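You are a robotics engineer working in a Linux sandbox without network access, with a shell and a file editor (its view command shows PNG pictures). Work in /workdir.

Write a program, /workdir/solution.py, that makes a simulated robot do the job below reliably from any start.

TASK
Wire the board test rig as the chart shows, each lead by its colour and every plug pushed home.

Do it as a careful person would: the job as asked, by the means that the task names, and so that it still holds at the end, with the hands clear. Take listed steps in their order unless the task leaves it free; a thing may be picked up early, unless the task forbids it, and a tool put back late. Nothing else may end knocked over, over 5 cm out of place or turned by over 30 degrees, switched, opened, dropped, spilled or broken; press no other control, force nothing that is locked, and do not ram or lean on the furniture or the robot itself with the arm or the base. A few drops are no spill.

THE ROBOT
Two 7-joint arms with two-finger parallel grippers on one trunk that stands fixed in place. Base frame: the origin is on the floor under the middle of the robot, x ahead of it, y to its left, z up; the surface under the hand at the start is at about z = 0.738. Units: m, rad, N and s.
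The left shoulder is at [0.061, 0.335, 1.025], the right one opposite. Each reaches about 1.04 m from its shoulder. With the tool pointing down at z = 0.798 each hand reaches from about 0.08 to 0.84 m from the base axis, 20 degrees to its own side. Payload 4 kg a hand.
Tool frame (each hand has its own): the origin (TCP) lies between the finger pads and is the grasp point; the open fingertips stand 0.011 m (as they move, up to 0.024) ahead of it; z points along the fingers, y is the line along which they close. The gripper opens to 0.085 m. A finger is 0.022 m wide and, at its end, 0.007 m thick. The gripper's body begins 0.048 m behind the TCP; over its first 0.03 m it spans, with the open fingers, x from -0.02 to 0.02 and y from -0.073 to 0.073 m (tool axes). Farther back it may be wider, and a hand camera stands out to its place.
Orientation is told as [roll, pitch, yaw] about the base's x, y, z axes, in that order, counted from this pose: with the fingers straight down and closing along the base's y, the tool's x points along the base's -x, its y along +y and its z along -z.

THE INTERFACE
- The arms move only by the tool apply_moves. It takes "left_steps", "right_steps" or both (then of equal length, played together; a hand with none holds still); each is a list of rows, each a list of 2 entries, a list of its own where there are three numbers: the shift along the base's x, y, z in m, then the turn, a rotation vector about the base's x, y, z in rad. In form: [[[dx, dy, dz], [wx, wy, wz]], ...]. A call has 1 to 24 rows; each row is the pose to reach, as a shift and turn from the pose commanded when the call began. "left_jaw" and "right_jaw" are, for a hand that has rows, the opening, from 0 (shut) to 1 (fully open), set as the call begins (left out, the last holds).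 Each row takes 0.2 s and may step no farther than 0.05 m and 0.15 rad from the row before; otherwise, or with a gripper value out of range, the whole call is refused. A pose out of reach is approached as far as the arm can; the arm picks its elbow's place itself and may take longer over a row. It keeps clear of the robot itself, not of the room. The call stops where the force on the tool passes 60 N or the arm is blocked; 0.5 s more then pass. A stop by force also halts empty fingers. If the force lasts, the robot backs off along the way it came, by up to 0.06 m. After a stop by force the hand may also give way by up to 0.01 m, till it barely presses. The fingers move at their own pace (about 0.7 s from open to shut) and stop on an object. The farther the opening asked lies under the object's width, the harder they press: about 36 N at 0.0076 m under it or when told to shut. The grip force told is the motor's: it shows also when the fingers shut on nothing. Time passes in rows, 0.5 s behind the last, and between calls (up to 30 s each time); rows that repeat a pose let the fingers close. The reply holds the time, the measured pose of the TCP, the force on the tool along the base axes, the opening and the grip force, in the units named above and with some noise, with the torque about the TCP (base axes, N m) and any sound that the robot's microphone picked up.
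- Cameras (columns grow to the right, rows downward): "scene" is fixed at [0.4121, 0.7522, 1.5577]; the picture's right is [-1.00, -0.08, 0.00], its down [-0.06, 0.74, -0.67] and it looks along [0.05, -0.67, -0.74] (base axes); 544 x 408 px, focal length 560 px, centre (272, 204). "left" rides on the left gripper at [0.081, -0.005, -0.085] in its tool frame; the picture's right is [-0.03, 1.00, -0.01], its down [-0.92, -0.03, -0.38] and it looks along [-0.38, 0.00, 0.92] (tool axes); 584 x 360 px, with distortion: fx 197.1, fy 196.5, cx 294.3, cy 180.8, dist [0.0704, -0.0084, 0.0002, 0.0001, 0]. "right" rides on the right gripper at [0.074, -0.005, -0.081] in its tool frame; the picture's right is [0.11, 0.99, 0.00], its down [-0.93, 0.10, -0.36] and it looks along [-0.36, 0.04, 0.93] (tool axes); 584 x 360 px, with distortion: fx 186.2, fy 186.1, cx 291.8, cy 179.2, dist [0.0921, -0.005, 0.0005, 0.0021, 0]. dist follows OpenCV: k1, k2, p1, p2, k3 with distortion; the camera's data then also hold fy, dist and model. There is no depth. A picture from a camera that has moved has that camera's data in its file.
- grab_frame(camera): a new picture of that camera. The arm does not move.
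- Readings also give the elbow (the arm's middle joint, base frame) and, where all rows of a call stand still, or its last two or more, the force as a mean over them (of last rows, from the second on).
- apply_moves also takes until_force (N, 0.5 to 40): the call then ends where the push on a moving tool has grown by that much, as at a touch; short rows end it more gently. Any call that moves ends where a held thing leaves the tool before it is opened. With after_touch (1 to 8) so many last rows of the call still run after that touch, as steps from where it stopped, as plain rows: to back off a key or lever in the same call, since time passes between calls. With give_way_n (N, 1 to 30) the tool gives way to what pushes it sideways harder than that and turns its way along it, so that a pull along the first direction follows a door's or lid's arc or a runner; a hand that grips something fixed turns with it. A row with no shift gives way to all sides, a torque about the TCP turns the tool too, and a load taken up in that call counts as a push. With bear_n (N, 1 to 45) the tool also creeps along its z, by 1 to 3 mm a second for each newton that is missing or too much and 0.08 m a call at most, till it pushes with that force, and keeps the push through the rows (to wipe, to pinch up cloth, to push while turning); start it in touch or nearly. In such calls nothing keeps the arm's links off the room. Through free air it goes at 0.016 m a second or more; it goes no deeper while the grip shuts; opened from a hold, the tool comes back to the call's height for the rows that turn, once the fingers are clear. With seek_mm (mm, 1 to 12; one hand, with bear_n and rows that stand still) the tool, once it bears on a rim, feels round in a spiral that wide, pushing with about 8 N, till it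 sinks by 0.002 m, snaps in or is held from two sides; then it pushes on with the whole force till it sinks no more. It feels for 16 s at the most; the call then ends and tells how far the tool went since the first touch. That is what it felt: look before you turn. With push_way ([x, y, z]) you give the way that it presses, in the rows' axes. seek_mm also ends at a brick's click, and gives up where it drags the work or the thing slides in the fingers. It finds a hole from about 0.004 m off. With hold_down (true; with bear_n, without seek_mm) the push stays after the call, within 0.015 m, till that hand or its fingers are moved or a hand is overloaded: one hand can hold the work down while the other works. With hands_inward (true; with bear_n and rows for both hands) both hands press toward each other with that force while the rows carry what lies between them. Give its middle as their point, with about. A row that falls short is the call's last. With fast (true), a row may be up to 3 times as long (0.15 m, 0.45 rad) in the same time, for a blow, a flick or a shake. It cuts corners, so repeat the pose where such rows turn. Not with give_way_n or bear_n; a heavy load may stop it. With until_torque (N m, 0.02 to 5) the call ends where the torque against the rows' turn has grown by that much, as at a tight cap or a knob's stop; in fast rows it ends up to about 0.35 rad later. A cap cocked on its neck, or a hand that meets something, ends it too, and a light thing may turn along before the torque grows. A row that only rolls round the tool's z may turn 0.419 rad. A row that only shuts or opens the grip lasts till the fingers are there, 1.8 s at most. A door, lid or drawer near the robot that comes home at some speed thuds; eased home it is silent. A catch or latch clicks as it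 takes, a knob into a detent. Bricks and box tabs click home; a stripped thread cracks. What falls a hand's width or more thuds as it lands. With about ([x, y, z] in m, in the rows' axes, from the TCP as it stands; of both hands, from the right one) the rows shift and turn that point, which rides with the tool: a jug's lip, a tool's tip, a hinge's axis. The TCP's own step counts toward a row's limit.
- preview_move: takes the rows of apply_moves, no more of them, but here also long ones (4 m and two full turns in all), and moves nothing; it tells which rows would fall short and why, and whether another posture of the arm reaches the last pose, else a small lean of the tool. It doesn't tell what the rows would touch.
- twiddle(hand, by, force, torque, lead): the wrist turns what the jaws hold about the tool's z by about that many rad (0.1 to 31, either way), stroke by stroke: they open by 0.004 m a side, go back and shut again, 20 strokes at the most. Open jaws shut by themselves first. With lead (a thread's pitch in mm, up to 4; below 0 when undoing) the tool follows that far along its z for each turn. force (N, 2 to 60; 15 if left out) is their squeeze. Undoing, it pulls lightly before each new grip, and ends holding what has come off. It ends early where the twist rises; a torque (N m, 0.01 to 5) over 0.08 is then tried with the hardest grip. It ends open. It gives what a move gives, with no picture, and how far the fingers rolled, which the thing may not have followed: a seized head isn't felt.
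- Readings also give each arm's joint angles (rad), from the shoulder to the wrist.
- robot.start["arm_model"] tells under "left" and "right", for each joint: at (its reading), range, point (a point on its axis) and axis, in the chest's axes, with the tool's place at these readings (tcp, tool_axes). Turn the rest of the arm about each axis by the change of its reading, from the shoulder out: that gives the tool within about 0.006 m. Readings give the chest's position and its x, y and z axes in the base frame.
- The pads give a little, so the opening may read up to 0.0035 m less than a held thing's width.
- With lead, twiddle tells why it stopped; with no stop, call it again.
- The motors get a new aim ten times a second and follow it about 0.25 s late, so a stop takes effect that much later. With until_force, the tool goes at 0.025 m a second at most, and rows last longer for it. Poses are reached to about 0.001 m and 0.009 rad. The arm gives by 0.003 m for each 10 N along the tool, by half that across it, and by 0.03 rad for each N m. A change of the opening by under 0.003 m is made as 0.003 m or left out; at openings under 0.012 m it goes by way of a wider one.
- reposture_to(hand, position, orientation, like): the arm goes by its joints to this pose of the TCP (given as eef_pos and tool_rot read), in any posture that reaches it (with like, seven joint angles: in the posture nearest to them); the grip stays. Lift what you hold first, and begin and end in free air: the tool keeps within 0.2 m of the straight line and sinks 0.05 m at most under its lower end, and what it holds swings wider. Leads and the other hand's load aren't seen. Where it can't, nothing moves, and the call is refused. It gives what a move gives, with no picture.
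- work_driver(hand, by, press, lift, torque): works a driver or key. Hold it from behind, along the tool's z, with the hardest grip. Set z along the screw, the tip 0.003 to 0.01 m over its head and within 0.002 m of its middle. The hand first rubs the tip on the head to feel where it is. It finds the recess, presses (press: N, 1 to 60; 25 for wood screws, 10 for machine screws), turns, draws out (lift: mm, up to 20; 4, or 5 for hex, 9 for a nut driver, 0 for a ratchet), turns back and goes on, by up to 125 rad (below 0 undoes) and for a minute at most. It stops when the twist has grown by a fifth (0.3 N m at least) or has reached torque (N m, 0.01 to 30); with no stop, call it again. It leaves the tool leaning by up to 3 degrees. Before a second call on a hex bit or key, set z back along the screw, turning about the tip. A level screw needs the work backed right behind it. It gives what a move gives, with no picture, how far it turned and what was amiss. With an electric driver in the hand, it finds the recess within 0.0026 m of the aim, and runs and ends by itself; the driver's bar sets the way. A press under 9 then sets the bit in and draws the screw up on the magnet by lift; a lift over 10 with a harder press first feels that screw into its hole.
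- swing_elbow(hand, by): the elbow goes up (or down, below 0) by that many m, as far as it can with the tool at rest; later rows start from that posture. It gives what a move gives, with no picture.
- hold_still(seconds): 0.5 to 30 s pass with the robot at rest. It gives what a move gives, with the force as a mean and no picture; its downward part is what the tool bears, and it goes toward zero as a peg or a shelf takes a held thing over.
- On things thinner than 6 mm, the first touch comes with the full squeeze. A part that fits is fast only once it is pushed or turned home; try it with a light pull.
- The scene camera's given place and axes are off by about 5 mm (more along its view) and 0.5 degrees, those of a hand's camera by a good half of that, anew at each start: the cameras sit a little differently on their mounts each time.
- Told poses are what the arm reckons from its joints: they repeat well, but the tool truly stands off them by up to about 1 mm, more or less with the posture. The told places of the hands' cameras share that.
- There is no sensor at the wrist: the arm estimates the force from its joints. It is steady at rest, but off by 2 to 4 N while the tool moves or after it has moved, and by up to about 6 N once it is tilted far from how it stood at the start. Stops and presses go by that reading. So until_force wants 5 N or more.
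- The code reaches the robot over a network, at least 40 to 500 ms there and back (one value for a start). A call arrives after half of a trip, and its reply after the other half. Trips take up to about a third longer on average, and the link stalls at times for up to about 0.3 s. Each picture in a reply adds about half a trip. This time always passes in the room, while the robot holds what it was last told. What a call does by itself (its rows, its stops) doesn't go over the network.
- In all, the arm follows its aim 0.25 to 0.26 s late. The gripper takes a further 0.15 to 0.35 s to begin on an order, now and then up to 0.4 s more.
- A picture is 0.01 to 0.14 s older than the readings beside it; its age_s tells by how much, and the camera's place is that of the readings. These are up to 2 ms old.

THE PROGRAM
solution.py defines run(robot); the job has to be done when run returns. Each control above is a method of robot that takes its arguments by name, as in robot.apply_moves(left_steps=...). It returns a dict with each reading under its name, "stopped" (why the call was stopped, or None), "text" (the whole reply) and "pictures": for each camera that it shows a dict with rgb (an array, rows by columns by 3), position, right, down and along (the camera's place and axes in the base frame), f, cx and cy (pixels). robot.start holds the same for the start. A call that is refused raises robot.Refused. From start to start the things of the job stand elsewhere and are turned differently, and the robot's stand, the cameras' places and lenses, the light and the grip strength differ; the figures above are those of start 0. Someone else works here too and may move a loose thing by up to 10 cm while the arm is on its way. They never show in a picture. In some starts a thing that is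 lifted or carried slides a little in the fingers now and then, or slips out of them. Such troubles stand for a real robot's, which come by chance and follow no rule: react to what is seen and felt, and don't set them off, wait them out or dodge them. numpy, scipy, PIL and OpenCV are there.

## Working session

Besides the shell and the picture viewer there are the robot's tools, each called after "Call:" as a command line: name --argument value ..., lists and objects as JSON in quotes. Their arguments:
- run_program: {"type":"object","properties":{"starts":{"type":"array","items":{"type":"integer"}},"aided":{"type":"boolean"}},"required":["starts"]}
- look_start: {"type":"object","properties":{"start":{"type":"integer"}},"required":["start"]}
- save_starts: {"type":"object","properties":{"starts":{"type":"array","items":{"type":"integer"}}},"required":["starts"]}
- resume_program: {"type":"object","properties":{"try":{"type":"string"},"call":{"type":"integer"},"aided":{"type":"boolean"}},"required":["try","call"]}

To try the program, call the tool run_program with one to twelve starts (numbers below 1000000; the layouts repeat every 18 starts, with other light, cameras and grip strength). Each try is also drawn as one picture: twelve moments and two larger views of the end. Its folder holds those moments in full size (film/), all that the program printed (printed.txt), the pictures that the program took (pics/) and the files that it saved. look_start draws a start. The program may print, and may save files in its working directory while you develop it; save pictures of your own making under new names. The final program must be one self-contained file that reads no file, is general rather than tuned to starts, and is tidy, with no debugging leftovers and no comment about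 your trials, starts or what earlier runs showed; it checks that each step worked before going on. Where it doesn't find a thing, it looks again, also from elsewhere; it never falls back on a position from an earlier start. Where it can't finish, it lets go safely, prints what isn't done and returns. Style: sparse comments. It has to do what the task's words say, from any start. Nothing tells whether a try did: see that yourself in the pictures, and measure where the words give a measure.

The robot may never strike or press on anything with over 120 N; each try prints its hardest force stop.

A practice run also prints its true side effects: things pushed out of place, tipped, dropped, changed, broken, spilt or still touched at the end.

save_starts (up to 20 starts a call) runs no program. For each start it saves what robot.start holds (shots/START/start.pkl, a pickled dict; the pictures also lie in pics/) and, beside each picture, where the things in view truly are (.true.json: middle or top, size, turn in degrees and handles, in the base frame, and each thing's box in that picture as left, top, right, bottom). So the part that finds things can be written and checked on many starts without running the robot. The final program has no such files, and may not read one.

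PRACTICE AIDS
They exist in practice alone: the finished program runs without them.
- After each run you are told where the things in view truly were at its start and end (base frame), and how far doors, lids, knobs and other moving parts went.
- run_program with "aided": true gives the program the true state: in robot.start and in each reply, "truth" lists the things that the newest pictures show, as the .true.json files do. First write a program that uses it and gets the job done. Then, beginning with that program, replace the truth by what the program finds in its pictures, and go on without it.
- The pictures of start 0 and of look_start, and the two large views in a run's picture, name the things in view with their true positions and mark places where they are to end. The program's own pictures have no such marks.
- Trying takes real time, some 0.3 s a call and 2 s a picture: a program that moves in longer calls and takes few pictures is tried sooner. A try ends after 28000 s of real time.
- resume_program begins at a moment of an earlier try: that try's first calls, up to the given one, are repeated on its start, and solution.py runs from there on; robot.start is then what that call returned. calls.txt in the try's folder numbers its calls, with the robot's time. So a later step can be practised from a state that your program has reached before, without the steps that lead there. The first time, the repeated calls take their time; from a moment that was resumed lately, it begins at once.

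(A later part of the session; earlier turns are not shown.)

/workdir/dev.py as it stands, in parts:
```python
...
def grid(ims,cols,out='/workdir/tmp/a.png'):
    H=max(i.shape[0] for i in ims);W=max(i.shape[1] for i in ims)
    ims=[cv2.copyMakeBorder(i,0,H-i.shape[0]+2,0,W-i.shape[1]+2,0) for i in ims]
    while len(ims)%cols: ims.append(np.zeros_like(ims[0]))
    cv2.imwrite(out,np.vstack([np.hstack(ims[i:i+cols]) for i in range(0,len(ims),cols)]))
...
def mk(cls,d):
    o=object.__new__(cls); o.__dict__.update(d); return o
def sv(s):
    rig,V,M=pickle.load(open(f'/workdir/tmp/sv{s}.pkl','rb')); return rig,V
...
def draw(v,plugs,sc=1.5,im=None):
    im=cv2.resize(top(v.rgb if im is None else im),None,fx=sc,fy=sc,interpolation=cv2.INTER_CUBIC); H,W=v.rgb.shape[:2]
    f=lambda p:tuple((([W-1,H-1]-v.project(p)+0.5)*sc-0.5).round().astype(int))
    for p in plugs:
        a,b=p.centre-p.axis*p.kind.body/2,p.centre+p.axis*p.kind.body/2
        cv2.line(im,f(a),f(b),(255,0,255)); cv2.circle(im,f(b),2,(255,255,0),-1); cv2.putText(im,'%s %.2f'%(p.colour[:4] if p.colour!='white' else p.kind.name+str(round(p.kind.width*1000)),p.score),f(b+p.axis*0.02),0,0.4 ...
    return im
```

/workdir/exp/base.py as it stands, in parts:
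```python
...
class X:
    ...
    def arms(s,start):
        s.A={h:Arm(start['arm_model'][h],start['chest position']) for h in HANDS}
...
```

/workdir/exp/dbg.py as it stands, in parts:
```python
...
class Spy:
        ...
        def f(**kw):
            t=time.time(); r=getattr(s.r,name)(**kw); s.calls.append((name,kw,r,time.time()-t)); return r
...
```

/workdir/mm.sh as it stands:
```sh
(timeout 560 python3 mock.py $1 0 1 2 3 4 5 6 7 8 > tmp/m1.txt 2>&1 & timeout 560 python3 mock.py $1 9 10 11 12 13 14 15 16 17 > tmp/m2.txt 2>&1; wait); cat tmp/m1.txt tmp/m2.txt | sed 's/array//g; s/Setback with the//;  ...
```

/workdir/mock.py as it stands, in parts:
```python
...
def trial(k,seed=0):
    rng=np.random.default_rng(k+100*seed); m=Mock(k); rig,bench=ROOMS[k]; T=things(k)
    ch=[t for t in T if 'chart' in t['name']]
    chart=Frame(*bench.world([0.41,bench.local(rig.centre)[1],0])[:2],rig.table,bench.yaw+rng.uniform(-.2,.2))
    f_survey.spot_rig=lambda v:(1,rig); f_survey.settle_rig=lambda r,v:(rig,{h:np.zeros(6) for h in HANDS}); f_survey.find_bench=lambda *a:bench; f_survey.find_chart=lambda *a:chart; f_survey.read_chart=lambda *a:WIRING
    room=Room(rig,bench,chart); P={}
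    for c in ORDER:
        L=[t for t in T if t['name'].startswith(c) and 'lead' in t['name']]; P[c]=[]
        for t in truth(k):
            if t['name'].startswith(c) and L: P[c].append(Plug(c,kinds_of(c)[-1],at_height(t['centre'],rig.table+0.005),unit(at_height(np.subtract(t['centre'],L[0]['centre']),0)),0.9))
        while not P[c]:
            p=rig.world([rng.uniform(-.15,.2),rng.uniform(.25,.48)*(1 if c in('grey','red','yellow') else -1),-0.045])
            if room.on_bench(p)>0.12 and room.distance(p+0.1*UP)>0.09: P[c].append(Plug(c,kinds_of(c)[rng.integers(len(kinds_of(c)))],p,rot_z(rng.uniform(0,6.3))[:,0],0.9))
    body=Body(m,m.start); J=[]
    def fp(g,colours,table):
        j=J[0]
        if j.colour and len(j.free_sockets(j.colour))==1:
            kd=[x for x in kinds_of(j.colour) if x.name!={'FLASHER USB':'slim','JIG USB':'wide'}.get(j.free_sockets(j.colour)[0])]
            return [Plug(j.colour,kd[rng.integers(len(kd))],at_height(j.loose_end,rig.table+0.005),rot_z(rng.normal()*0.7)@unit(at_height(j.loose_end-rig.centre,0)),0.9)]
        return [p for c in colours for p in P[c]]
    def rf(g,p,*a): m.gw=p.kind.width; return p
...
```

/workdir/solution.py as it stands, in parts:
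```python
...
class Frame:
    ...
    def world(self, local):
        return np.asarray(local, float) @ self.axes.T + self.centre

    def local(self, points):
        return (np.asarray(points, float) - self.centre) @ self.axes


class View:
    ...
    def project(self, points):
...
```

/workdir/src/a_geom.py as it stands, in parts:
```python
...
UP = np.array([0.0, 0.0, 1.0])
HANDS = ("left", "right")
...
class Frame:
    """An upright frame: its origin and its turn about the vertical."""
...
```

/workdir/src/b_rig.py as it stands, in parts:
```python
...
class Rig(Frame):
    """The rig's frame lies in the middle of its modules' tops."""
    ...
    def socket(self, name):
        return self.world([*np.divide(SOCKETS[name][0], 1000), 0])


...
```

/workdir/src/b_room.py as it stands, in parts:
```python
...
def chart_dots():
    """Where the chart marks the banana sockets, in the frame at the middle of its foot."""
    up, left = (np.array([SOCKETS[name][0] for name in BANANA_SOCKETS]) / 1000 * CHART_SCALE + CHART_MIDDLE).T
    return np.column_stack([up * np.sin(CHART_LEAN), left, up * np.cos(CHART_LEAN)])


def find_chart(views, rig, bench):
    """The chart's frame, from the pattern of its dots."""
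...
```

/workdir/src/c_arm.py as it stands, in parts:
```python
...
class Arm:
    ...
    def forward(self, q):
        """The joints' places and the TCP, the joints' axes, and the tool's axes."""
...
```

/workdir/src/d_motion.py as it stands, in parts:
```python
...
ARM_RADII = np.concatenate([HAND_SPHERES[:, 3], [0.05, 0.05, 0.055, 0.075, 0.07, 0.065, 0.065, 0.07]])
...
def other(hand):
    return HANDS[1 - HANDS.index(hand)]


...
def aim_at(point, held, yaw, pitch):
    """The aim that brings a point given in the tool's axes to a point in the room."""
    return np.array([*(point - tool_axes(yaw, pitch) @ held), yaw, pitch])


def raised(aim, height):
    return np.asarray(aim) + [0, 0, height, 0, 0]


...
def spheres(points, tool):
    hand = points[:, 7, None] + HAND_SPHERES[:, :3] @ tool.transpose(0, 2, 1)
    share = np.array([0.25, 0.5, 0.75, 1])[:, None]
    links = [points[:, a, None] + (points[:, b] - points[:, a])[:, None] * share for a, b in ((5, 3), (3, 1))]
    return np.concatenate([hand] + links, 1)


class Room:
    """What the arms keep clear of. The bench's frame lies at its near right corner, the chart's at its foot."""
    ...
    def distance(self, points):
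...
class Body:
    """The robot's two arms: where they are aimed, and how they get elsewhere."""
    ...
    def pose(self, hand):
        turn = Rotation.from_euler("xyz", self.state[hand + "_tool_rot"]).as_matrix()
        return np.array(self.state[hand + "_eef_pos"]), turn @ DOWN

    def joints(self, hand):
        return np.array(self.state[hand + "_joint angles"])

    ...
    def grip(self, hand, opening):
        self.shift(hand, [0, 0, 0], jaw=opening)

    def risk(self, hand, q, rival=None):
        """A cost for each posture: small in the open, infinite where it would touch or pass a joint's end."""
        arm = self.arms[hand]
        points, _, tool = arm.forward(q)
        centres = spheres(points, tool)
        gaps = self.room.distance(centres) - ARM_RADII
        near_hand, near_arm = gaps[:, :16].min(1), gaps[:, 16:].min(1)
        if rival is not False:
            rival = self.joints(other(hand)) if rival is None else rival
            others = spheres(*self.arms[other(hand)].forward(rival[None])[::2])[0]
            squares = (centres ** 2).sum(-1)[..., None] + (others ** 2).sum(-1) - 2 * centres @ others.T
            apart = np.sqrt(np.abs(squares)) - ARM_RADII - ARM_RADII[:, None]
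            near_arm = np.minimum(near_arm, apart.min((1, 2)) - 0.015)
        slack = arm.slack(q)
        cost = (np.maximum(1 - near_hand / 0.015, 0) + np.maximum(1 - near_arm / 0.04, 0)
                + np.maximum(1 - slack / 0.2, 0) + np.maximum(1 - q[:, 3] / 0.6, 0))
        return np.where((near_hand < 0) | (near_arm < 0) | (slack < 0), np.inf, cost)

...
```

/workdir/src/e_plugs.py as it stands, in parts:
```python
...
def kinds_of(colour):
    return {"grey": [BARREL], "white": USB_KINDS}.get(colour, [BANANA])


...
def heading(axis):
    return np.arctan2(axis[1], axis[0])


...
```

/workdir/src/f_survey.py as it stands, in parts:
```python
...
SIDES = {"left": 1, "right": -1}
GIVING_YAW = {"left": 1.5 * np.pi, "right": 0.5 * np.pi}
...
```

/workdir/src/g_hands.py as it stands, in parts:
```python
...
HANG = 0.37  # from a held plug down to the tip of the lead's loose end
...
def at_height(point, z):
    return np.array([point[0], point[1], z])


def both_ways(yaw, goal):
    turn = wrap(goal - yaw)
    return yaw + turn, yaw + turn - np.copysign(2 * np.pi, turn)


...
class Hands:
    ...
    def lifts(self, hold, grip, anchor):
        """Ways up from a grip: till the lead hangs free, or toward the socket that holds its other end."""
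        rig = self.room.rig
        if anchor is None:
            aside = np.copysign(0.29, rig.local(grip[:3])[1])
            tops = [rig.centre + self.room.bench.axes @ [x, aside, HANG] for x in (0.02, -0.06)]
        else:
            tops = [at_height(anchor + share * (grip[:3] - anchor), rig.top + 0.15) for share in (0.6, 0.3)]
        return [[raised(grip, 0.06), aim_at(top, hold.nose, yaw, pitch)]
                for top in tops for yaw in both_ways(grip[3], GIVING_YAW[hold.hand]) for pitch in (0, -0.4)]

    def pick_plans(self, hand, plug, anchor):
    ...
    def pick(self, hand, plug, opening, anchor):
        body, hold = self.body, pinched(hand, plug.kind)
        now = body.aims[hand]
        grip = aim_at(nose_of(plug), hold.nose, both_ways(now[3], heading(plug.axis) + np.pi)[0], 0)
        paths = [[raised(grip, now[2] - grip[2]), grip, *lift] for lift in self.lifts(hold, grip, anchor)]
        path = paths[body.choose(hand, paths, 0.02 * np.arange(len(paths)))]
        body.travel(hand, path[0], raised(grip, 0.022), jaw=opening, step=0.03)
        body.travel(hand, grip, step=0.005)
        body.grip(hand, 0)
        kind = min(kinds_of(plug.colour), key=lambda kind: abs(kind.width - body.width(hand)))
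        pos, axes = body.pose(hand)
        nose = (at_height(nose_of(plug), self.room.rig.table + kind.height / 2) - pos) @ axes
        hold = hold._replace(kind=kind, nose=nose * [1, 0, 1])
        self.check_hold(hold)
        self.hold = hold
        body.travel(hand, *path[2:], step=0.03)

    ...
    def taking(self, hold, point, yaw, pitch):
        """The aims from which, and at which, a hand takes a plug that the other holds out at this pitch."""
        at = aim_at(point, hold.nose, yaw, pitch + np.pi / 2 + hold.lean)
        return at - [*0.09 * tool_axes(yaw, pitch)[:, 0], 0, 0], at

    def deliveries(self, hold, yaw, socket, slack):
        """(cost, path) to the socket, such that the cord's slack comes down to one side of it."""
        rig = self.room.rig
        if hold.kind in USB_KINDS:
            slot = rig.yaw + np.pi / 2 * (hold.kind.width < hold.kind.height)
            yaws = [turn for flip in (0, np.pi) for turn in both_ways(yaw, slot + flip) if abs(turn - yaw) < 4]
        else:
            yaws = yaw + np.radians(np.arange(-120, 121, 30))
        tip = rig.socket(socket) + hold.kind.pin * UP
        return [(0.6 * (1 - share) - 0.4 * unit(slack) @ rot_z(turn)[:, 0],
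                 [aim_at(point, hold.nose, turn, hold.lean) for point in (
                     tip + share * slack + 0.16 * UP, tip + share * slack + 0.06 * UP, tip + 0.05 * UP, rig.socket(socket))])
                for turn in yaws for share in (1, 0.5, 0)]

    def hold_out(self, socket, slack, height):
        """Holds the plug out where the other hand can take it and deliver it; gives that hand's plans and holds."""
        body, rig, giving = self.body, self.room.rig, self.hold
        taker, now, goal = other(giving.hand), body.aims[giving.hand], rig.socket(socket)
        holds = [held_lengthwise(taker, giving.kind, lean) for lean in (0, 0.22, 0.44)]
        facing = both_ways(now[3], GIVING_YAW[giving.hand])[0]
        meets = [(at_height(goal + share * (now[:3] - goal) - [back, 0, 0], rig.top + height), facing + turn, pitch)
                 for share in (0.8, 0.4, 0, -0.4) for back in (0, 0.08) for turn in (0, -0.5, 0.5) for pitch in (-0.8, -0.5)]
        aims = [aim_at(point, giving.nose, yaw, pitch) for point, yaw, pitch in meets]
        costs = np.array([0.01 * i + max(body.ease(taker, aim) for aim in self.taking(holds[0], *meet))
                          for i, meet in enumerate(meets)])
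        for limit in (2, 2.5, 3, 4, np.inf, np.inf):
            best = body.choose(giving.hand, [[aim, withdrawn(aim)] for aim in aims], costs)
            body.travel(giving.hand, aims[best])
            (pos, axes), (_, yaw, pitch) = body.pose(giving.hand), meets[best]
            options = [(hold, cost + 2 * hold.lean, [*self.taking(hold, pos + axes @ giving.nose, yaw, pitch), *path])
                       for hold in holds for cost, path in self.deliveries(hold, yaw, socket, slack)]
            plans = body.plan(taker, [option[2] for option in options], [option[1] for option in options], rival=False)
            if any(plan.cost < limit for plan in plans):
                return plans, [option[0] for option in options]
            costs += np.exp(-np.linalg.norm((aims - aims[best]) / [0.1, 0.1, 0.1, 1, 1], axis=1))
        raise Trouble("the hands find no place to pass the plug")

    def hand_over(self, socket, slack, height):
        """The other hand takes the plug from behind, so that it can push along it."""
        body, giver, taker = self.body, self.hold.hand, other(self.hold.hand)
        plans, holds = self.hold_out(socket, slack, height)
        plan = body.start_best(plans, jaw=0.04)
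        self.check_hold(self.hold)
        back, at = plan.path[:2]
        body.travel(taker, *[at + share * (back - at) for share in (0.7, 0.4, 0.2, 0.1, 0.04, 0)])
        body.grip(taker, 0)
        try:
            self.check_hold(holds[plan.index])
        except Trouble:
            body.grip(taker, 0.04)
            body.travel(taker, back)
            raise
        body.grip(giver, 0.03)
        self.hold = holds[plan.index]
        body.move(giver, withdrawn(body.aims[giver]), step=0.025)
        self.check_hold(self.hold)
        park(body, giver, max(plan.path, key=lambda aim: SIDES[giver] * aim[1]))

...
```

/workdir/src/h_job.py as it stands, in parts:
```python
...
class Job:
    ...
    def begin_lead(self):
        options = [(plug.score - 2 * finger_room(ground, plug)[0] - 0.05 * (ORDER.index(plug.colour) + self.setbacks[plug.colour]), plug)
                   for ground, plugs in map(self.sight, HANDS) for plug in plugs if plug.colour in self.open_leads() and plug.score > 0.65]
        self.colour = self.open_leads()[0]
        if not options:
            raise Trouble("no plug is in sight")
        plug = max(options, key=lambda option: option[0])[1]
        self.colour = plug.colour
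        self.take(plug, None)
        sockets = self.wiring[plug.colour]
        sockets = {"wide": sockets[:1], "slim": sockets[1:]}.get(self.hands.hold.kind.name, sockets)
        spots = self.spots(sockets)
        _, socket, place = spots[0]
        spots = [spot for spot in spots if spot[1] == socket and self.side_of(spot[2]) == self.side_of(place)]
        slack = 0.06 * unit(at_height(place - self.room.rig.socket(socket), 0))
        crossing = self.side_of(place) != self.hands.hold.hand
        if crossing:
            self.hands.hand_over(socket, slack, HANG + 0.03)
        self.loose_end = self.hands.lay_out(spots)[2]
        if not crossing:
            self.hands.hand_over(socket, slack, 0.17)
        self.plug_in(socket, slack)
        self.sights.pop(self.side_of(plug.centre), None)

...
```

```bash
cd /workdir && cat >> mock.py <<'E'
def why(b,hand,q,rival=None):
    arm=b.arms[hand]; P,_,R=arm.forward(q[None]); C=spheres(P,R)[0]; g=b.room.distance(C)-ARM_RADII
    O=spheres(*b.arms[other(hand)].forward(b.joints(other(hand))[None])[::2])[0]; ap=np.linalg.norm(C[:,None]-O,axis=-1)-ARM_RADII-ARM_RADII[:,None]
    sl=np.minimum(q-arm.limits[:,0],arm.limits[:,1]-q)
    return 'room%d'%g.argmin() if g.min()<0 else 'j%d'%sl.argmin() if sl.min()<0 else 'other%d-%d'%np.unravel_index(ap.argmin(),ap.shape) if ap.min()<0.015 and rival is not False else None
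E
cat > t9.py <<'E'
from mock import *
import collections
R0=Body.risk; S0=Body.simulate; LOG=[]
def sim(s,hand,q,paths,rival=None):
    out=S0(s,hand,q,paths,rival)
    if not np.isfinite(out[1]).any() and len(paths)>12:
        C=collections.Counter()
        def risk(s,hand,q,rival=None):
            r=R0(s,hand,q,rival); C.update(why(s,hand,x,rival) for x in q[~np.isfinite(r)]); return r
        Body.risk=risk; S0(s,hand,q,paths,rival); Body.risk=R0
        print('  ',[f.name for f in traceback.extract_stack()][-4:-1],hand,len(paths),q[0].round(1),C.most_common(4))
    return out
Body.simulate=sim
for k in sys.argv[2:]: trial(int(k),int(sys.argv[1]))
E
python3 t9.py 0 0 7 13 | cut -c1-250
```

```text
   ['hold_out', 'plan', 'ranked'] left 27 [ 3.  -1.6  1.4  1.2  0.5  1.1  1.2] [('j0', 25)]
   ['lay_out', 'follow', 'choose'] right 165 [-0.1  1.  -1.9  0.9  0.9  1.5  0.5] [('room19', 71), ('j5', 65)]
Setback with the red lead: the right arm finds no clear way on.
   at ['begin_lead:92', 'lay_out:107', 'follow:49', 'choose:302'] [[0.62, 0.56, 1.01, 4.71, 0.0], [0.56, 0.03, 1.21, 4.71, 0.77]]
0 886s r17;    ['hold_out', 'plan', 'ranked'] right 27 [ 0.   1.1 -1.4  1.6  1.   0.3  0.1] []
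   ['hold_out', 'plan', 'ranked'] right 27 [ 0.5  0.8  0.3  1.6  1.4 -1.3 -0.8] []
   ['hold_out', 'plan', 'ranked'] right 576 [ 0.   1.8 -1.8  1.9  2.5  0.4 -0.8] []
   ['hold_out', 'plan', 'ranked'] right 1332 [ 0.4  1.3 -2.   1.   1.2  1.3  0.5] []
   ['hold_out', 'plan', 'ranked'] right 468 [ 0.1  1.5 -2.   2.1  2.4  1.4 -1.1] []
   ['hold_out', 'plan', 'ranked'] right 582 [ 0.7  1.5 -1.9  2.   2.6  1.8 -1.3] []
   ['hold_out', 'plan', 'ranked'] right 783 [ 0.1  1.5 -1.9  0.9  0.8  1.3  1.1] []
   ['hold_out', 'plan', 'ranked'] right 1422 [ 0.5  1.3 -1.9  0.7  1.1  1.4  0.8] []
Setback with the white lead: the hands find no place to pass the plug.
   at ['finish_lead:113', 'hand_over:154', 'hold_out:149'] [[0.37, 0.39, 0.97, 5.21, -0.8], [0.62, -0.32, 1.01, 1.57, 0.0]]
   ['hand_over', 'hold_out', 'choose'] left 48 [-2.7 -0.7 -1.4  1.2 -0.7  2.  -0.6] [('j5', 45)]
Setback with the red lead: the left arm finds no clear way on.
   at ['begin_lead:91', 'hand_over:154', 'hold_out:140', 'choose:302'] [[0.45, 0.44, 1.18, 4.71, 0.0], [0.64, -0.11, 1.01, 1.57, 0.0]]
7 849s r24;    ['hold_out', 'plan', 'ranked'] right 54 [ 0.4  0.8 -0.2  1.5  1.5 -0.9 -0.8] []
   ['hold_out', 'plan', 'ranked'] right 54 [-0.1  0.9 -0.9  1.3 -0.4  0.7  1.3] []
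Setback with the white lead: the right arm finds no clear way on.
   at ['finish_lead:114', 'plug_in:70', 'insert:176', 'choose:302'] [[0.28, 0.56, 1.01, 5.21, 0.0], [0.49, 0.28, 0.97, 5.21, 1.07]]
   ['hand_over', 'hold_out', 'choose'] left 48 [ 0.7  0.6  1.8  1.2 -0.7  2.  -0.8] [('j5', 34)]
Setback with the yellow lead: the left arm finds no clear way on.
   at ['begin_lead:91', 'hand_over:154', 'hold_out:140', 'choose:302'] [[0.46, 0.39, 1.18, 4.71, 0.0], [0.28, -0.32, 1.01, 1.57, 0.0]]
   ['hold_out', 'plan', 'ranked'] left 81 [ 2.8 -1.   2.1  1.5 -0.3  1.1  1.7] [('j0', 79), ('j6', 2)]
13 863s r11; 
```

```bash
cd /workdir && python3 - <<'E'
p='src/d_motion.py'; t=open(p).read()
t=t.replace('''        cost = (np.maximum(1 - near_hand / 0.015, 0) + np.maximum(1 - near_arm / 0.04, 0)
                + np.maximum(1 - slack / 0.2, 0) + np.maximum(1 - q[:, 3] / 0.6, 0))
''','''        cost = (np.maximum(1 - near_hand / 0.015, 0) + np.maximum(1 - near_arm / 0.04, 0) + np.maximum(1 - slack / 0.2, 0)
                + np.maximum(1 - q[:, 3] / 0.6, 0) + 0.5 * hinges[:, 3, 2] ** 4 + 0.04 * q[:, 0] ** 2)
''').replace('''        points, _, tool = arm.forward(q)
        centres''','''        points, hinges, tool = arm.forward(q)
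        centres''')
open(p,'w').write(t)
p='src/g_hands.py'; t=open(p).read()
t=t.replace('''        return [[raised(grip, 0.06), aim_at(top, hold.nose, yaw, pitch)]
                for top in tops for yaw in both_ways(grip[3], GIVING_YAW[hold.hand]) for pitch in (0, -0.4)]
''','''        return [[raised(grip, 0.06), aim_at(top, hold.nose, yaw, pitch),
                 aim_at(at_height(rig.centre - [0.04, 0, 0], top[2] + 0.03), hold.nose, yaw, -0.7)]
                for top in tops for yaw in both_ways(grip[3], GIVING_YAW[hold.hand]) for pitch in (0, -0.4)]
''').replace("*path[2:], step=0.03","*path[2:-1], step=0.03")
t=t.replace('''                 [aim_at(point, hold.nose, turn, hold.lean) for point in (
                     tip + share * slack + 0.16 * UP, tip + share * slack + 0.06 * UP, tip + 0.05 * UP, rig.socket(socket))])
''','''                 [aim_at(tip + share * slack + 0.15 * UP, hold.nose, turn, hold.lean + 0.25)]
                 + [aim_at(point, hold.nose, turn, hold.lean)
                    for point in (tip + share * slack + 0.06 * UP, tip + 0.05 * UP, rig.socket(socket))])
''')
t=t.replace("def hold_out(self, socket, slack, height):","def hold_out(self, socket, slack, spot):").replace("def hand_over(self, socket, slack, height):","def hand_over(self, socket, slack, spot=None):").replace("self.hold_out(socket, slack, height)","self.hold_out(socket, slack, spot)")
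t=t.replace('''        facing = both_ways(now[3], GIVING_YAW[giving.hand])[0]
''','''        facing = both_ways(now[3], GIVING_YAW[giving.hand])[0]
        height = 0.17 if spot is None else HANG + 0.03
''')
t=t.replace('''            options = [(hold, cost + 2 * hold.lean, [*self.taking(hold, pos + axes @ giving.nose, yaw, pitch), *path])
                       for hold in holds for cost, path in self.deliveries(hold, yaw, socket, slack)]
''','''            detours = [[]] if spot is None else [
                [aim_at(at_height(spot, rig.top + height), holds[0].nose, yaw + SIDES[taker] * turn, 0.4)] for turn in (0.6, 1.3)]
            options = [(hold, cost + 2 * hold.lean, [*self.taking(hold, pos + axes @ giving.nose, yaw, pitch), *detour, *path])
                       for hold in holds for detour in detours for cost, path in self.deliveries(hold, yaw, socket, slack)]
''')
t=t.replace("(2, 2.5, 3, 4, np.inf, np.inf)","(3, 3.5, 4, 5, np.inf, np.inf)")
open(p,'w').write(t)
p='mock.py'; t=open(p).read()
t=t.replace("kinds_of(c)[-1]","kinds_of(c)[:2][-1]").replace("kinds_of(c)[rng.integers(len(kinds_of(c)))]","kinds_of(c)[rng.integers(len(kinds_of(c)[:2]))]")
open(p,'w').write(t)
E
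bash mm.sh 0;  bash mm.sh 1
```

```text
Traceback (most recent call last):
 File "/workdir/mock.py", line 75, in <module>
 for k in sys.argv[2:]: trial(int(k),int(sys.argv[1]))
 ~~~~~^^^^^^^^^^^^^^^^^^^^^^^^^
 File "/workdir/mock.py", line 70, in trial
 w=f_survey.survey(body,sight_rig(body,m.start)); ts=m.t; J.append(Job(body,w)); J[0].work()
 ~~~~~~~~~^^
 File "/workdir/src/h_job.py", line 136, in work
 self.begin_lead()
 ~~~~~~~~~~~~~~~^^
 File "/workdir/src/h_job.py", line 94, in begin_lead
 self.hands.hand_over(socket, slack, 0.17)
 ~~~~~~~~~~~~~~~~~~~~^^^^^^^^^^^^^^^^^^^^^
 File "/workdir/src/g_hands.py", line 159, in hand_over
 plans, holds = self.hold_out(socket, slack, spot)
 ~~~~~~~~~~~~~^^^^^^^^^^^^^^^^^^^^^
 File "/workdir/src/g_hands.py", line 147, in hold_out
 [aim_at(at_height(spot, rig.top + height), holds[0].nose, yaw + SIDES[taker] * turn, 0.4)] for turn in (0.6, 1.3)]
 ~~~~~~~~~^^^^^^^^^^^^^^^^^^^^^^^^
 File "/workdir/src/g_hands.py", line 26, in at_height
 return np.([point[0], point[1], z])
 ~~~~~^^^
TypeError: 'float' object is not subscriptable
Traceback (most recent call last):
 File "/workdir/mock.py", line 75, in <module>
 for k in sys.argv[2:]: trial(int(k),int(sys.argv[1]))
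 ~~~~~^^^^^^^^^^^^^^^^^^^^^^^^^
 File "/workdir/mock.py", line 70, in trial
 w=f_survey.survey(body,sight_rig(body,m.start)); ts=m.t; J.append(Job(body,w)); J[0].work()
 ~~~~~~~~~^^
 File "/workdir/src/h_job.py", line 136, in work
 self.begin_lead()
 ~~~~~~~~~~~~~~~^^
 File "/workdir/src/h_job.py", line 94, in begin_lead
 self.hands.hand_over(socket, slack, 0.17)
 ~~~~~~~~~~~~~~~~~~~~^^^^^^^^^^^^^^^^^^^^^
 File "/workdir/src/g_hands.py", line 159, in hand_over
 plans, holds = self.hold_out(socket, slack, spot)
 ~~~~~~~~~~~~~^^^^^^^^^^^^^^^^^^^^^
 File "/workdir/src/g_hands.py", line 147, in hold_out
 [aim_at(at_height(spot, rig.top + height), holds[0].nose, yaw + SIDES[taker] * turn, 0.4)] for turn in (0.6, 1.3)]
 ~~~~~~~~~^^^^^^^^^^^^^^^^^^^^^^^^
 File "/workdir/src/g_hands.py", line 26, in at_height
 return np.([point[0], point[1], z])
 ~~~~~^^^
TypeError: 'float' object is not subscriptable
Traceback (most recent call last):
 File "/workdir/mock.py", line 75, in <module>
 for k in sys.argv[2:]: trial(int(k),int(sys.argv[1]))
 ~~~~~^^^^^^^^^^^^^^^^^^^^^^^^^
 File "/workdir/mock.py", line 70, in trial
 w=f_survey.survey(body,sight_rig(body,m.start)); ts=m.t; J.append(Job(body,w)); J[0].work()
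 ~~~~~~~~~^^
 File "/workdir/src/h_job.py", line 136, in work
 self.begin_lead()
 ~~~~~~~~~~~~~~~^^
 File "/workdir/src/h_job.py", line 94, in begin_lead
 self.hands.hand_over(socket, slack, 0.17)
 ~~~~~~~~~~~~~~~~~~~~^^^^^^^^^^^^^^^^^^^^^
 File "/workdir/src/g_hands.py", line 159, in hand_over
 plans, holds = self.hold_out(socket, slack, spot)
 ~~~~~~~~~~~~~^^^^^^^^^^^^^^^^^^^^^
 File "/workdir/src/g_hands.py", line 147, in hold_out
 [aim_at(at_height(spot, rig.top + height), holds[0].nose, yaw + SIDES[taker] * turn, 0.4)] for turn in (0.6, 1.3)]
 ~~~~~~~~~^^^^^^^^^^^^^^^^^^^^^^^^
 File "/workdir/src/g_hands.py", line 26, in at_height
 return np.([point[0], point[1], z])
 ~~~~~^^^
TypeError: 'float' object is not subscriptable
Traceback (most recent call last):
 File "/workdir/mock.py", line 75, in <module>
 for k in sys.argv[2:]: trial(int(k),int(sys.argv[1]))
 ~~~~~^^^^^^^^^^^^^^^^^^^^^^^^^
 File "/workdir/mock.py", line 70, in trial
 w=f_survey.survey(body,sight_rig(body,m.start)); ts=m.t; J.append(Job(body,w)); J[0].work()
 ~~~~~~~~~^^
 File "/workdir/src/h_job.py", line 136, in work
 self.begin_lead()
 ~~~~~~~~~~~~~~~^^
 File "/workdir/src/h_job.py", line 94, in begin_lead
 self.hands.hand_over(socket, slack, 0.17)
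 ~~~~~~~~~~~~~~~~~~~~^^^^^^^^^^^^^^^^^^^^^
 File "/workdir/src/g_hands.py", line 159, in hand_over
 plans, holds = self.hold_out(socket, slack, spot)
 ~~~~~~~~~~~~~^^^^^^^^^^^^^^^^^^^^^
 File "/workdir/src/g_hands.py", line 147, in hold_out
 [aim_at(at_height(spot, rig.top + height), holds[0].nose, yaw + SIDES[taker] * turn, 0.4)] for turn in (0.6, 1.3)]
 ~~~~~~~~~^^^^^^^^^^^^^^^^^^^^^^^^
 File "/workdir/src/g_hands.py", line 26, in at_height
 return np.([point[0], point[1], z])
 ~~~~~^^^
TypeError: 'float' object is not subscriptable
```

```bash
cd /workdir && sed -i 's/hand_over(socket, slack, 0.17)/hand_over(socket, slack)/; s/hand_over(socket, slack, HANG + 0.03)/hand_over(socket, slack, place)/' src/h_job.py && sed -i 's/| cut -c1-330/| cut -c1-330 | head -40/' mm.sh && bash mm.sh 0 && bash mm.sh 1
cat > exp/spy.py <<'E'
import pickle,time,traceback,sys
np.set_printoptions(precision=4,suppress=True,linewidth=200)
LOG=[]; VIEWS=[]; CALLS=[]; STACK=[]; CTX={}; BRIEF=[]
_print=print
def log(*a): LOG.append('%d %.0fs '%(len(CALLS),CTX.get('clock',0))+' '.join(str(x) for x in a))
def print(*a):
    log('PRINT',*a); BRIEF.append('%d '%len(CALLS)+' '.join(str(x) for x in a).replace('Setback with the ','')[:110])
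class Spy:
    def __init__(s,robot): s.r=robot; s.Refused=robot.Refused; s.start=robot.start
    def __getattr__(s,name):
        def f(**kw):
            if CTX.get('clock',0)>TIME_LIMIT: raise SystemError('time')
            r=getattr(s.r,name)(**kw); CALLS.append((name,kw,{k:v for k,v in r.items() if k not in('pictures','text')},STACK[-1:]))
            if 'clock' in r:
                CTX['clock']=r['clock']; h='left' if 'left_steps' in kw or kw.get('hand')=='left' else 'right'
                F=np.array(r[h+'_wrist_force'])
                extra=[l[:150] for l in r['text'].split('\n') if not l.startswith(('left_','right_','left joints','right joints','chest','clock','hardest','stops so'))]
                if extra or np.linalg.norm(F)>7 or kw.get(h+'_jaw')==0 or 'bear_n' in kw: log(' ',STACK[-1:],h,np.array(r[h+'_eef_pos']),'F',F,'w',r[h+'_width'],{k:v for k,v in kw.items() if k in('seek_mm','bear_n')} or '',*extra)
            elif 'heard' in r['text']: log('  frame:',r['text'])
            return r
        return f
def brief(a):
    if isinstance(a,Plug): return '%s/%s%.0f %s hd%.0f s%.2f'%(a.colour,a.kind.name,a.kind.width*1000,a.centre.round(4),np.degrees(heading(a.axis)),a.score)
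    if isinstance(a,np.ndarray) and a.size<6: return a.round(4)
    if isinstance(a,float): return round(a,4)
    return a if isinstance(a,(str,bool)) else ''
def traced(owner,name):
    f=getattr(owner,name)
    def g(s,*a,**k):
        log(' '*len(STACK)+name,*map(brief,a)); STACK.append(name); CTX[owner.__name__]=s
        try: return f(s,*a,**k)
        finally:
            if name in SNAP: STACK.append('after_'+name); CTX['Body'].look('scene'); STACK.pop()
            STACK.pop()
    setattr(owner,name,g)
SNAP=('finish_lead','recover','lay_out'); TIME_LIMIT=2600
for o,names in ((Job,'begin_lead finish_lead take recover restart_lead shake_out check_plugs spread'),(Hands,'pick lay_out hand_over insert push_home put_down unplug regrip sweep')):
    for n in names.split():
        if hasattr(o,n): traced(o,n)
_look=Body.look
def look(s,camera):
    CTX['Body']=s; v=_look(s,camera); d=dict(v.__dict__); d['rgb']=cv2.imencode('.png',v.rgb)[1]
    hold=CTX['Hands'].hold if 'Hands' in CTX else None
    VIEWS.append(dict(d,n=len(CALLS),camera=camera,tag=(STACK or ['survey'])[-1],hold=hold and (hold.hand,tuple(hold.kind),*hold[2:]),poses={h:s.pose(h) for h in HANDS},colour=getattr(CTX.get('Job'),'colour',None),filled=dict(s.room.filled) if s.room else {})); return v
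Body.look=look
_run=run
def run(robot):
    t=time.time()
    try: _run(Spy(robot))
    except Exception: log(traceback.format_exc()); BRIEF.append(traceback.format_exc()[-300:])
    room=CTX['Body'].room
    pickle.dump(dict(views=VIEWS,calls=CALLS,mounts=CTX['Body'].mounts,room=[(*f.centre,f.yaw) for f in (room.rig,room.bench,room.chart)]),open('spy.pkl','wb'))
    open('log.txt','w').write('\n'.join(LOG)+'\n')
    _print('\n'.join(BRIEF[-8:]),'\n%d setbacks, %.0f s sim, %.0f s real'%(len(BRIEF)-1,CTX['clock'],time.time()-t))
E
cat > b.sh <<'E'
./build.sh src/a_geom.py src/b_rig.py src/b_room.py src/c_arm.py src/d_motion.py src/e_plugs.py src/f_survey.py src/g_hands.py src/h_job.py "$@"
E
cat >> dev.py <<'E'
def load(run):
    f=glob.glob(f'/workdir/runs/{run}/spy.pkl')[0]; d=pickle.load(open(f,'rb')); V=[]
    for x in d['views']:
        v=mk(View,x); v.rgb=cv2.imdecode(x['rgb'],1); V.append(v)
    r=d['room']; return Room(Rig(*r[0]),Frame(*r[1]),Frame(*r[2])),V,d
def pic(v,sc=1,plugs=()):
    im=draw(v,plugs,sc) if v.camera!='scene' else cv2.resize(v.rgb[...,::-1],None,fx=sc*.88,fy=sc*.88,interpolation=cv2.INTER_AREA if sc<1 else cv2.INTER_CUBIC)
    cv2.putText(im,'%d %s %s %s'%(v.n,v.camera[0],v.tag,v.colour),(3,12),0,0.45,(255,0,255)); return im
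E
cat > sv.py <<'E'
# sv.py run cols scale selector... : selector = tag prefix, or n, or n1-n2
from dev import *
room,V,d=load(sys.argv[1]); S=sys.argv[4:]
ok=lambda v,s:(int(s.split('-')[0])<=v.n<=int(s.split('-')[-1])) if s[0].isdigit() else v.tag.startswith(s)
grid([pic(v,float(sys.argv[3])) for v in V if any(ok(v,s) for s in S)][:36],int(sys.argv[2]))
E
sed -i 's/TIME_LIMIT=2600/TIME_LIMIT=500/' exp/spy.py; bash b.sh exp/spy.py
```

```text
0 862s r10; 1 869s r10; 2 876s r14; 3 872s r11; 4 882s r17; 5 896s r13; red lead: no arm can get there.
 at ['begin_lead:82', 'take:61', 'start_best:290'] [[0.38, 0.24, 1.01, 0.52, 0.0], [0.5, -0.24, 1.01, 1.61, 0.0]]
6 822s r12; 7 875s r13; 8 876s r5; 9 887s r7; 10 879s r19; 11 904s r19; 12 894s r10; white lead: the right arm finds no clear way on.
 at ['finish_lead:114', 'plug_in:70', 'insert:181', 'choose:302'] [[0.62, 0.56, 1.01, 4.71, 0.0], [0.45, 0.31, 0.97, 4.71, 1.07]]
13 874s r16; 14 893s r19; 15 862s r5; 16 885s r12; 17 872s r18; 
0 855s r10; 1 927s r21; 2 874s r16; 3 897s r25; 4 878s r11; 5 909s r25; red lead: no arm can get there.
 at ['begin_lead:82', 'take:61', 'start_best:290'] [[0.38, 0.24, 1.01, 0.52, 0.0], [0.5, -0.24, 1.01, 1.61, 0.0]]
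6 825s r9; 7 881s r21; 8 869s r8; 9 880s r8; white lead: no arm can get there.
 at ['begin_lead:82', 'take:61', 'start_best:290'] [[0.5, 0.24, 1.01, 4.71, 0.0], [0.62, -0.24, 1.01, 4.19, 0.0]]
10 830s r8; 11 902s r17; 12 904s r20; 13 903s r17; 14 903s r21; 15 867s r9; white lead: no arm can get there.
 at ['begin_lead:82', 'take:61', 'start_best:290'] [[0.5, 0.24, 1.01, 4.71, 0.0], [0.62, -0.24, 1.01, 4.71, 0.0]]
 green lead: no arm can get there.
 at ['begin_lead:82', 'take:61', 'start_best:290'] [[0.28, 0.56, 1.01, 4.71, 0.0], [0.49, 0.09, 0.94, 5.08, 0.0]]
16 776s r19; 17 867s r13; 
```

Call:
run_program --starts '[0,19,21,23]' --aided true

```text
start 0: the program ran to its end; ended at 37 s after 18 calls; force stops 0; side effects: none; picture: runs/021_start0/film.png
truly, at the start (base frame, m): grey test lead middle [0.74, 0.143, 0.74]; grey barrel plug middle [0.714, 0.243, 0.743], turned 8.0 degrees; grey barrel plug middle [0.756, 0.246, 0.743], turned -24.0 degrees; red test lead middle [0.442, 0.235, 0.74]; red banana plug middle [0.465, 0.342, 0.743], turned -21.0 degrees; red banana plug middle [0.503, 0.327, 0.743], turned 159.0 degrees; yellow test lead middle [0.542, 0.289, 0.74]; yellow banana plug middle [0.638, 0.359, 0.743], turned 102.0 degrees; yellow banana plug middle [0.631, 0.317, 0.742], turned -90.0 degrees; black test lead middle [0.407, -0.288, 0.74]; black banana plug middle [0.517, -0.289, 0.743], turned -104.0 degrees; black banana plug middle [0.506, -0.328, 0.743], turned 76.0 degrees; blue test lead middle [0.412, -0.465, 0.744]; blue banana plug middle [0.486, -0.409, 0.743], turned -60.0 degrees; blue banana plug middle [0.541, -0.472, 0.743], turned 140.0 degrees; green test lead middle [0.319, -0.481, 0.74]
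truly, at the end (base frame, m): grey test lead middle [0.74, 0.143, 0.74]; grey barrel plug middle [0.714, 0.243, 0.743], turned 8.0 degrees; grey barrel plug middle [0.756, 0.246, 0.743], turned -24.0 degrees; red test lead middle [0.442, 0.235, 0.74]; red banana plug middle [0.465, 0.342, 0.743], turned -21.0 degrees; red banana plug middle [0.503, 0.327, 0.743], turned 159.0 degrees; yellow test lead middle [0.542, 0.289, 0.74]; yellow banana plug middle [0.638, 0.359, 0.743], turned 102.0 degrees; yellow banana plug middle [0.631, 0.317, 0.742], turned -90.0 degrees; black test lead middle [0.407, -0.288, 0.74]; black banana plug middle [0.517, -0.289, 0.743], turned -104.0 degrees; black banana plug middle [0.506, -0.328, 0.743], turned 76.0 degrees; blue test lead middle [0.412, -0.465, 0.744]; blue banana plug middle [0.486, -0.409, 0.743], turned -60.0 degrees; blue banana plug middle [0.541, -0.472, 0.743], turned 140.0 degrees; green test lead middle [0.319, -0.481, 0.74]
6, in go
    return self.start_best(self.plan(hand, np.array(aims)[:, None], costs), jaw)
           ~~~~~~~~~~~~~~~^^^^^^^^^^^^^^^^^^^^^^^^^^^^^^^^^^^^^^^^^^^^^^^^^^^^^^
  File "solution.py", line 722, in start_best
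    raise Trouble("no arm can get there")
<run_path>.Trouble: no arm can get there
 
0 setbacks, 37 s sim, 43 s real

start 19: the program ran to its end; ended at 64 s after 27 calls; force stops 0; side effects: none; picture: runs/021_start19/film.png
truly, at the start (base frame, m): grey test lead middle [0.552, 0.323, 0.745]; grey barrel plug middle [0.528, 0.422, 0.747], turned -18.0 degrees; grey barrel plug middle [0.628, 0.419, 0.747], turned -56.0 degrees; red test lead middle [0.394, 0.324, 0.746]; red banana plug middle [0.392, 0.423, 0.747], turned -6.0 degrees; red banana plug middle [0.373, 0.427, 0.747], turned -1.0 degrees; yellow test lead middle [0.458, 0.338, 0.745]; yellow banana plug middle [0.468, 0.423, 0.747], turned -28.0 degrees; yellow banana plug middle [0.493, 0.455, 0.747], turned 159.0 degrees; black test lead middle [0.404, -0.205, 0.745]; black banana plug middle [0.515, -0.198, 0.747], turned -100.0 degrees; black banana plug middle [0.507, -0.237, 0.747], turned 80.0 degrees; blue test lead middle [0.356, -0.273, 0.745]; blue banana plug middle [0.463, -0.263, 0.747], turned -102.0 degrees; blue banana plug middle [0.456, -0.338, 0.747], turned 60.0 degrees; green test lead middle [0.32, -0.462, 0.745]
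truly, at the end (base frame, m): grey test lead middle [0.552, 0.323, 0.745]; grey barrel plug middle [0.528, 0.422, 0.747], turned -18.0 degrees; grey barrel plug middle [0.628, 0.419, 0.747], turned -56.0 degrees; red test lead middle [0.394, 0.324, 0.746]; red banana plug middle [0.392, 0.423, 0.747], turned -6.0 degrees; red banana plug middle [0.373, 0.427, 0.747], turned -1.0 degrees; yellow test lead middle [0.458, 0.338, 0.745]; yellow banana plug middle [0.468, 0.423, 0.747], turned -28.0 degrees; yellow banana plug middle [0.493, 0.455, 0.747], turned 159.0 degrees; black test lead middle [0.404, -0.205, 0.745]; black banana plug middle [0.515, -0.198, 0.747], turned -100.0 degrees; black banana plug middle [0.507, -0.237, 0.747], turned 80.0 degrees; blue test lead middle [0.356, -0.273, 0.745]; blue banana plug middle [0.463, -0.263, 0.747], turned -102.0 degrees; blue banana plug middle [0.456, -0.338, 0.747], turned 60.0 degrees; green test lead middle [0.32, -0.462, 0.745]
^
  File "solution.py", line 1361, in run
    job = Job(body, survey(body, sight_rig(body, robot.start)))
                    ~~~~~~^^^^^^^^^^^^^^^^^^^^^^^^^^^^^^^^^^^^
  File "solution.py", line 997, in survey
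    raise Trouble("the chart can't be read")
<run_path>.Trouble: the chart can't be read
 
0 setbacks, 64 s sim, 66 s real

start 21: the program ran to its end; ended at 59 s after 25 calls; force stops 0; side effects: none; picture: runs/021_start21/film.png
truly, at the start (base frame, m): grey test lead middle [0.666, 0.28, 0.749]; grey barrel plug middle [0.682, 0.365, 0.751], turned -170.0 degrees; grey barrel plug middle [0.707, 0.378, 0.751], turned 160.0 degrees; red test lead middle [0.494, 0.283, 0.75]; red banana plug middle [0.494, 0.405, 0.751], turned -157.0 degrees; red banana plug middle [0.496, 0.365, 0.751], turned -10.0 degrees; yellow test lead middle [0.53, 0.329, 0.749]; yellow banana plug middle [0.569, 0.433, 0.751], turned -37.0 degrees; yellow banana plug middle [0.601, 0.409, 0.751], turned 144.0 degrees; black test lead middle [0.441, -0.227, 0.749]; black banana plug middle [0.55, -0.236, 0.751], turned -105.0 degrees; black banana plug middle [0.539, -0.274, 0.751], turned 75.0 degrees; blue test lead middle [0.312, -0.2, 0.747]; blue banana plug middle [0.428, -0.233, 0.751], turned 59.0 degrees; blue banana plug middle [0.372, -0.28, 0.751], turned 75.0 degrees; green test lead middle [0.414, -0.4, 0.751]
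truly, at the end (base frame, m): grey test lead middle [0.666, 0.28, 0.749]; grey barrel plug middle [0.682, 0.365, 0.751], turned -170.0 degrees; grey barrel plug middle [0.707, 0.378, 0.751], turned 160.0 degrees; red test lead middle [0.494, 0.283, 0.75]; red banana plug middle [0.494, 0.405, 0.751], turned -157.0 degrees; red banana plug middle [0.496, 0.365, 0.751], turned -10.0 degrees; yellow test lead middle [0.53, 0.329, 0.749]; yellow banana plug middle [0.569, 0.433, 0.751], turned -37.0 degrees; yellow banana plug middle [0.601, 0.409, 0.751], turned 144.0 degrees; black test lead middle [0.441, -0.227, 0.749]; black banana plug middle [0.55, -0.236, 0.751], turned -105.0 degrees; black banana plug middle [0.539, -0.274, 0.751], turned 75.0 degrees; blue test lead middle [0.312, -0.2, 0.747]; blue banana plug middle [0.428, -0.233, 0.751], turned 59.0 degrees; blue banana plug middle [0.372, -0.28, 0.751], turned 75.0 degrees; green test lead middle [0.414, -0.4, 0.751]
^
  File "solution.py", line 1361, in run
    job = Job(body, survey(body, sight_rig(body, robot.start)))
                    ~~~~~~^^^^^^^^^^^^^^^^^^^^^^^^^^^^^^^^^^^^
  File "solution.py", line 997, in survey
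    raise Trouble("the chart can't be read")
<run_path>.Trouble: the chart can't be read
 
0 setbacks, 59 s sim, 61 s real

start 23: the program ran to its end; ended at 67 s after 27 calls; force stops 0; side effects: none; picture: runs/021_start23/film.png
truly, at the start (base frame, m): grey test lead middle [0.432, 0.35, 0.742]; grey barrel plug middle [0.413, 0.421, 0.743], turned -153.0 degrees; grey barrel plug middle [0.536, 0.435, 0.743], turned 128.0 degrees; red test lead middle [0.353, 0.286, 0.741]; red banana plug middle [0.312, 0.385, 0.743], turned 3.0 degrees; red banana plug middle [0.335, 0.39, 0.743], turned -163.0 degrees; yellow test lead middle [0.434, 0.246, 0.741]; yellow banana plug middle [0.376, 0.339, 0.747], turned -173.0 degrees; yellow banana plug middle [0.41, 0.354, 0.744], turned -96.0 degrees; black test lead middle [0.451, -0.221, 0.741]; black banana plug middle [0.554, -0.181, 0.743], turned -97.0 degrees; black banana plug middle [0.558, -0.221, 0.743], turned 97.0 degrees; blue test lead middle [0.512, -0.213, 0.741]; blue banana plug middle [0.619, -0.237, 0.743], turned -114.0 degrees; blue banana plug middle [0.602, -0.274, 0.743], turned 67.0 degrees; green test lead middle [0.383, -0.365, 0.741]
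truly, at the end (base frame, m): grey test lead middle [0.432, 0.35, 0.742]; grey barrel plug middle [0.413, 0.421, 0.743], turned -153.0 degrees; grey barrel plug middle [0.536, 0.435, 0.743], turned 128.0 degrees; red test lead middle [0.353, 0.286, 0.741]; red banana plug middle [0.335, 0.39, 0.743], turned -163.0 degrees; yellow test lead middle [0.434, 0.246, 0.741]; yellow banana plug middle [0.376, 0.339, 0.747], turned -173.0 degrees; yellow banana plug middle [0.41, 0.354, 0.744], turned -96.0 degrees; black test lead middle [0.451, -0.221, 0.741]; black banana plug middle [0.554, -0.181, 0.743], turned -97.0 degrees; black banana plug middle [0.558, -0.221, 0.743], turned 97.0 degrees; blue test lead middle [0.512, -0.213, 0.741]; blue banana plug middle [0.619, -0.237, 0.743], turned -114.0 degrees; blue banana plug middle [0.602, -0.274, 0.743], turned 67.0 degrees; green test lead middle [0.383, -0.365, 0.741]; green banana plug middle [0.419, -0.294, 0.743], turned 147.0 degrees
^
  File "solution.py", line 1361, in run
    job = Job(body, survey(body, sight_rig(body, robot.start)))
                    ~~~~~~^^^^^^^^^^^^^^^^^^^^^^^^^^^^^^^^^^^^
  File "solution.py", line 997, in survey
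    raise Trouble("the chart can't be read")
<run_path>.Trouble: the chart can't be read
 
0 setbacks, 66 s sim, 66 s real
```

```bash
cd /workdir && wc -l solution.py src/*; cat > t9.py <<'E'
from dev import *
ims=[]
for s in (19,21,23):
    room,V,d=load(f'021_start{s}')
    for v in V[-3:-1]:
        ch=find_chart([v],room.rig,room.bench); print(s,room.bench.local(ch.centre),np.degrees(ch.yaw-room.bench.yaw),room.bench.local(room.rig.centre))
        im=v.rgb[...,::-1].copy()
        for p in v.project(ch.world(chart_dots())): cv2.circle(im,tuple(p.round().astype(int)),2,(255,0,255),-1)
        ims.append(im)
grid(ims[::2]+ims[1::2],3)
room,V,d=load('021_start0'); print(room.bench.local(room.rig.centre),np.degrees(room.bench.yaw),room.rig.centre,len(V))
E
python3 t9.py; grep -n "in survey" -A1 runs/021_start0/log.txt
```

```text
  1419 solution.py
   110 src/a_geom.py
   144 src/b_rig.py
   105 src/b_room.py
    74 src/c_arm.py
   310 src/d_motion.py
   188 src/e_plugs.py
    67 src/f_survey.py
   219 src/g_hands.py
   147 src/h_job.py
  2783 total
19 [0.4223 0.3882 0.    ] 3.239564164855382 [0.241 0.39  0.05 ]
19 [0.4171 0.3824 0.    ] 7.337683568956669 [0.241 0.39  0.05 ]
21 [0.452  0.7925 0.    ] -24.91605367579966 [0.127 0.852 0.05 ]
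21 [0.2448 0.7788 0.    ] -23.184191596697165 [0.127 0.852 0.05 ]
23 [0.411 0.67  0.   ] -12.000000000000002 [0.241 0.6   0.05 ]
23 [0.4139 0.6735 0.    ] -13.025321368309916 [0.241 0.6   0.05 ]
[0.205 0.39  0.05 ] -13.0 [0.5342 0.002  0.7884] 8
8:  File "solution.py", line 991, in survey
9-    view = body.look_at(hand, middle, distance, [180, 160, 200], [65, 55])
```

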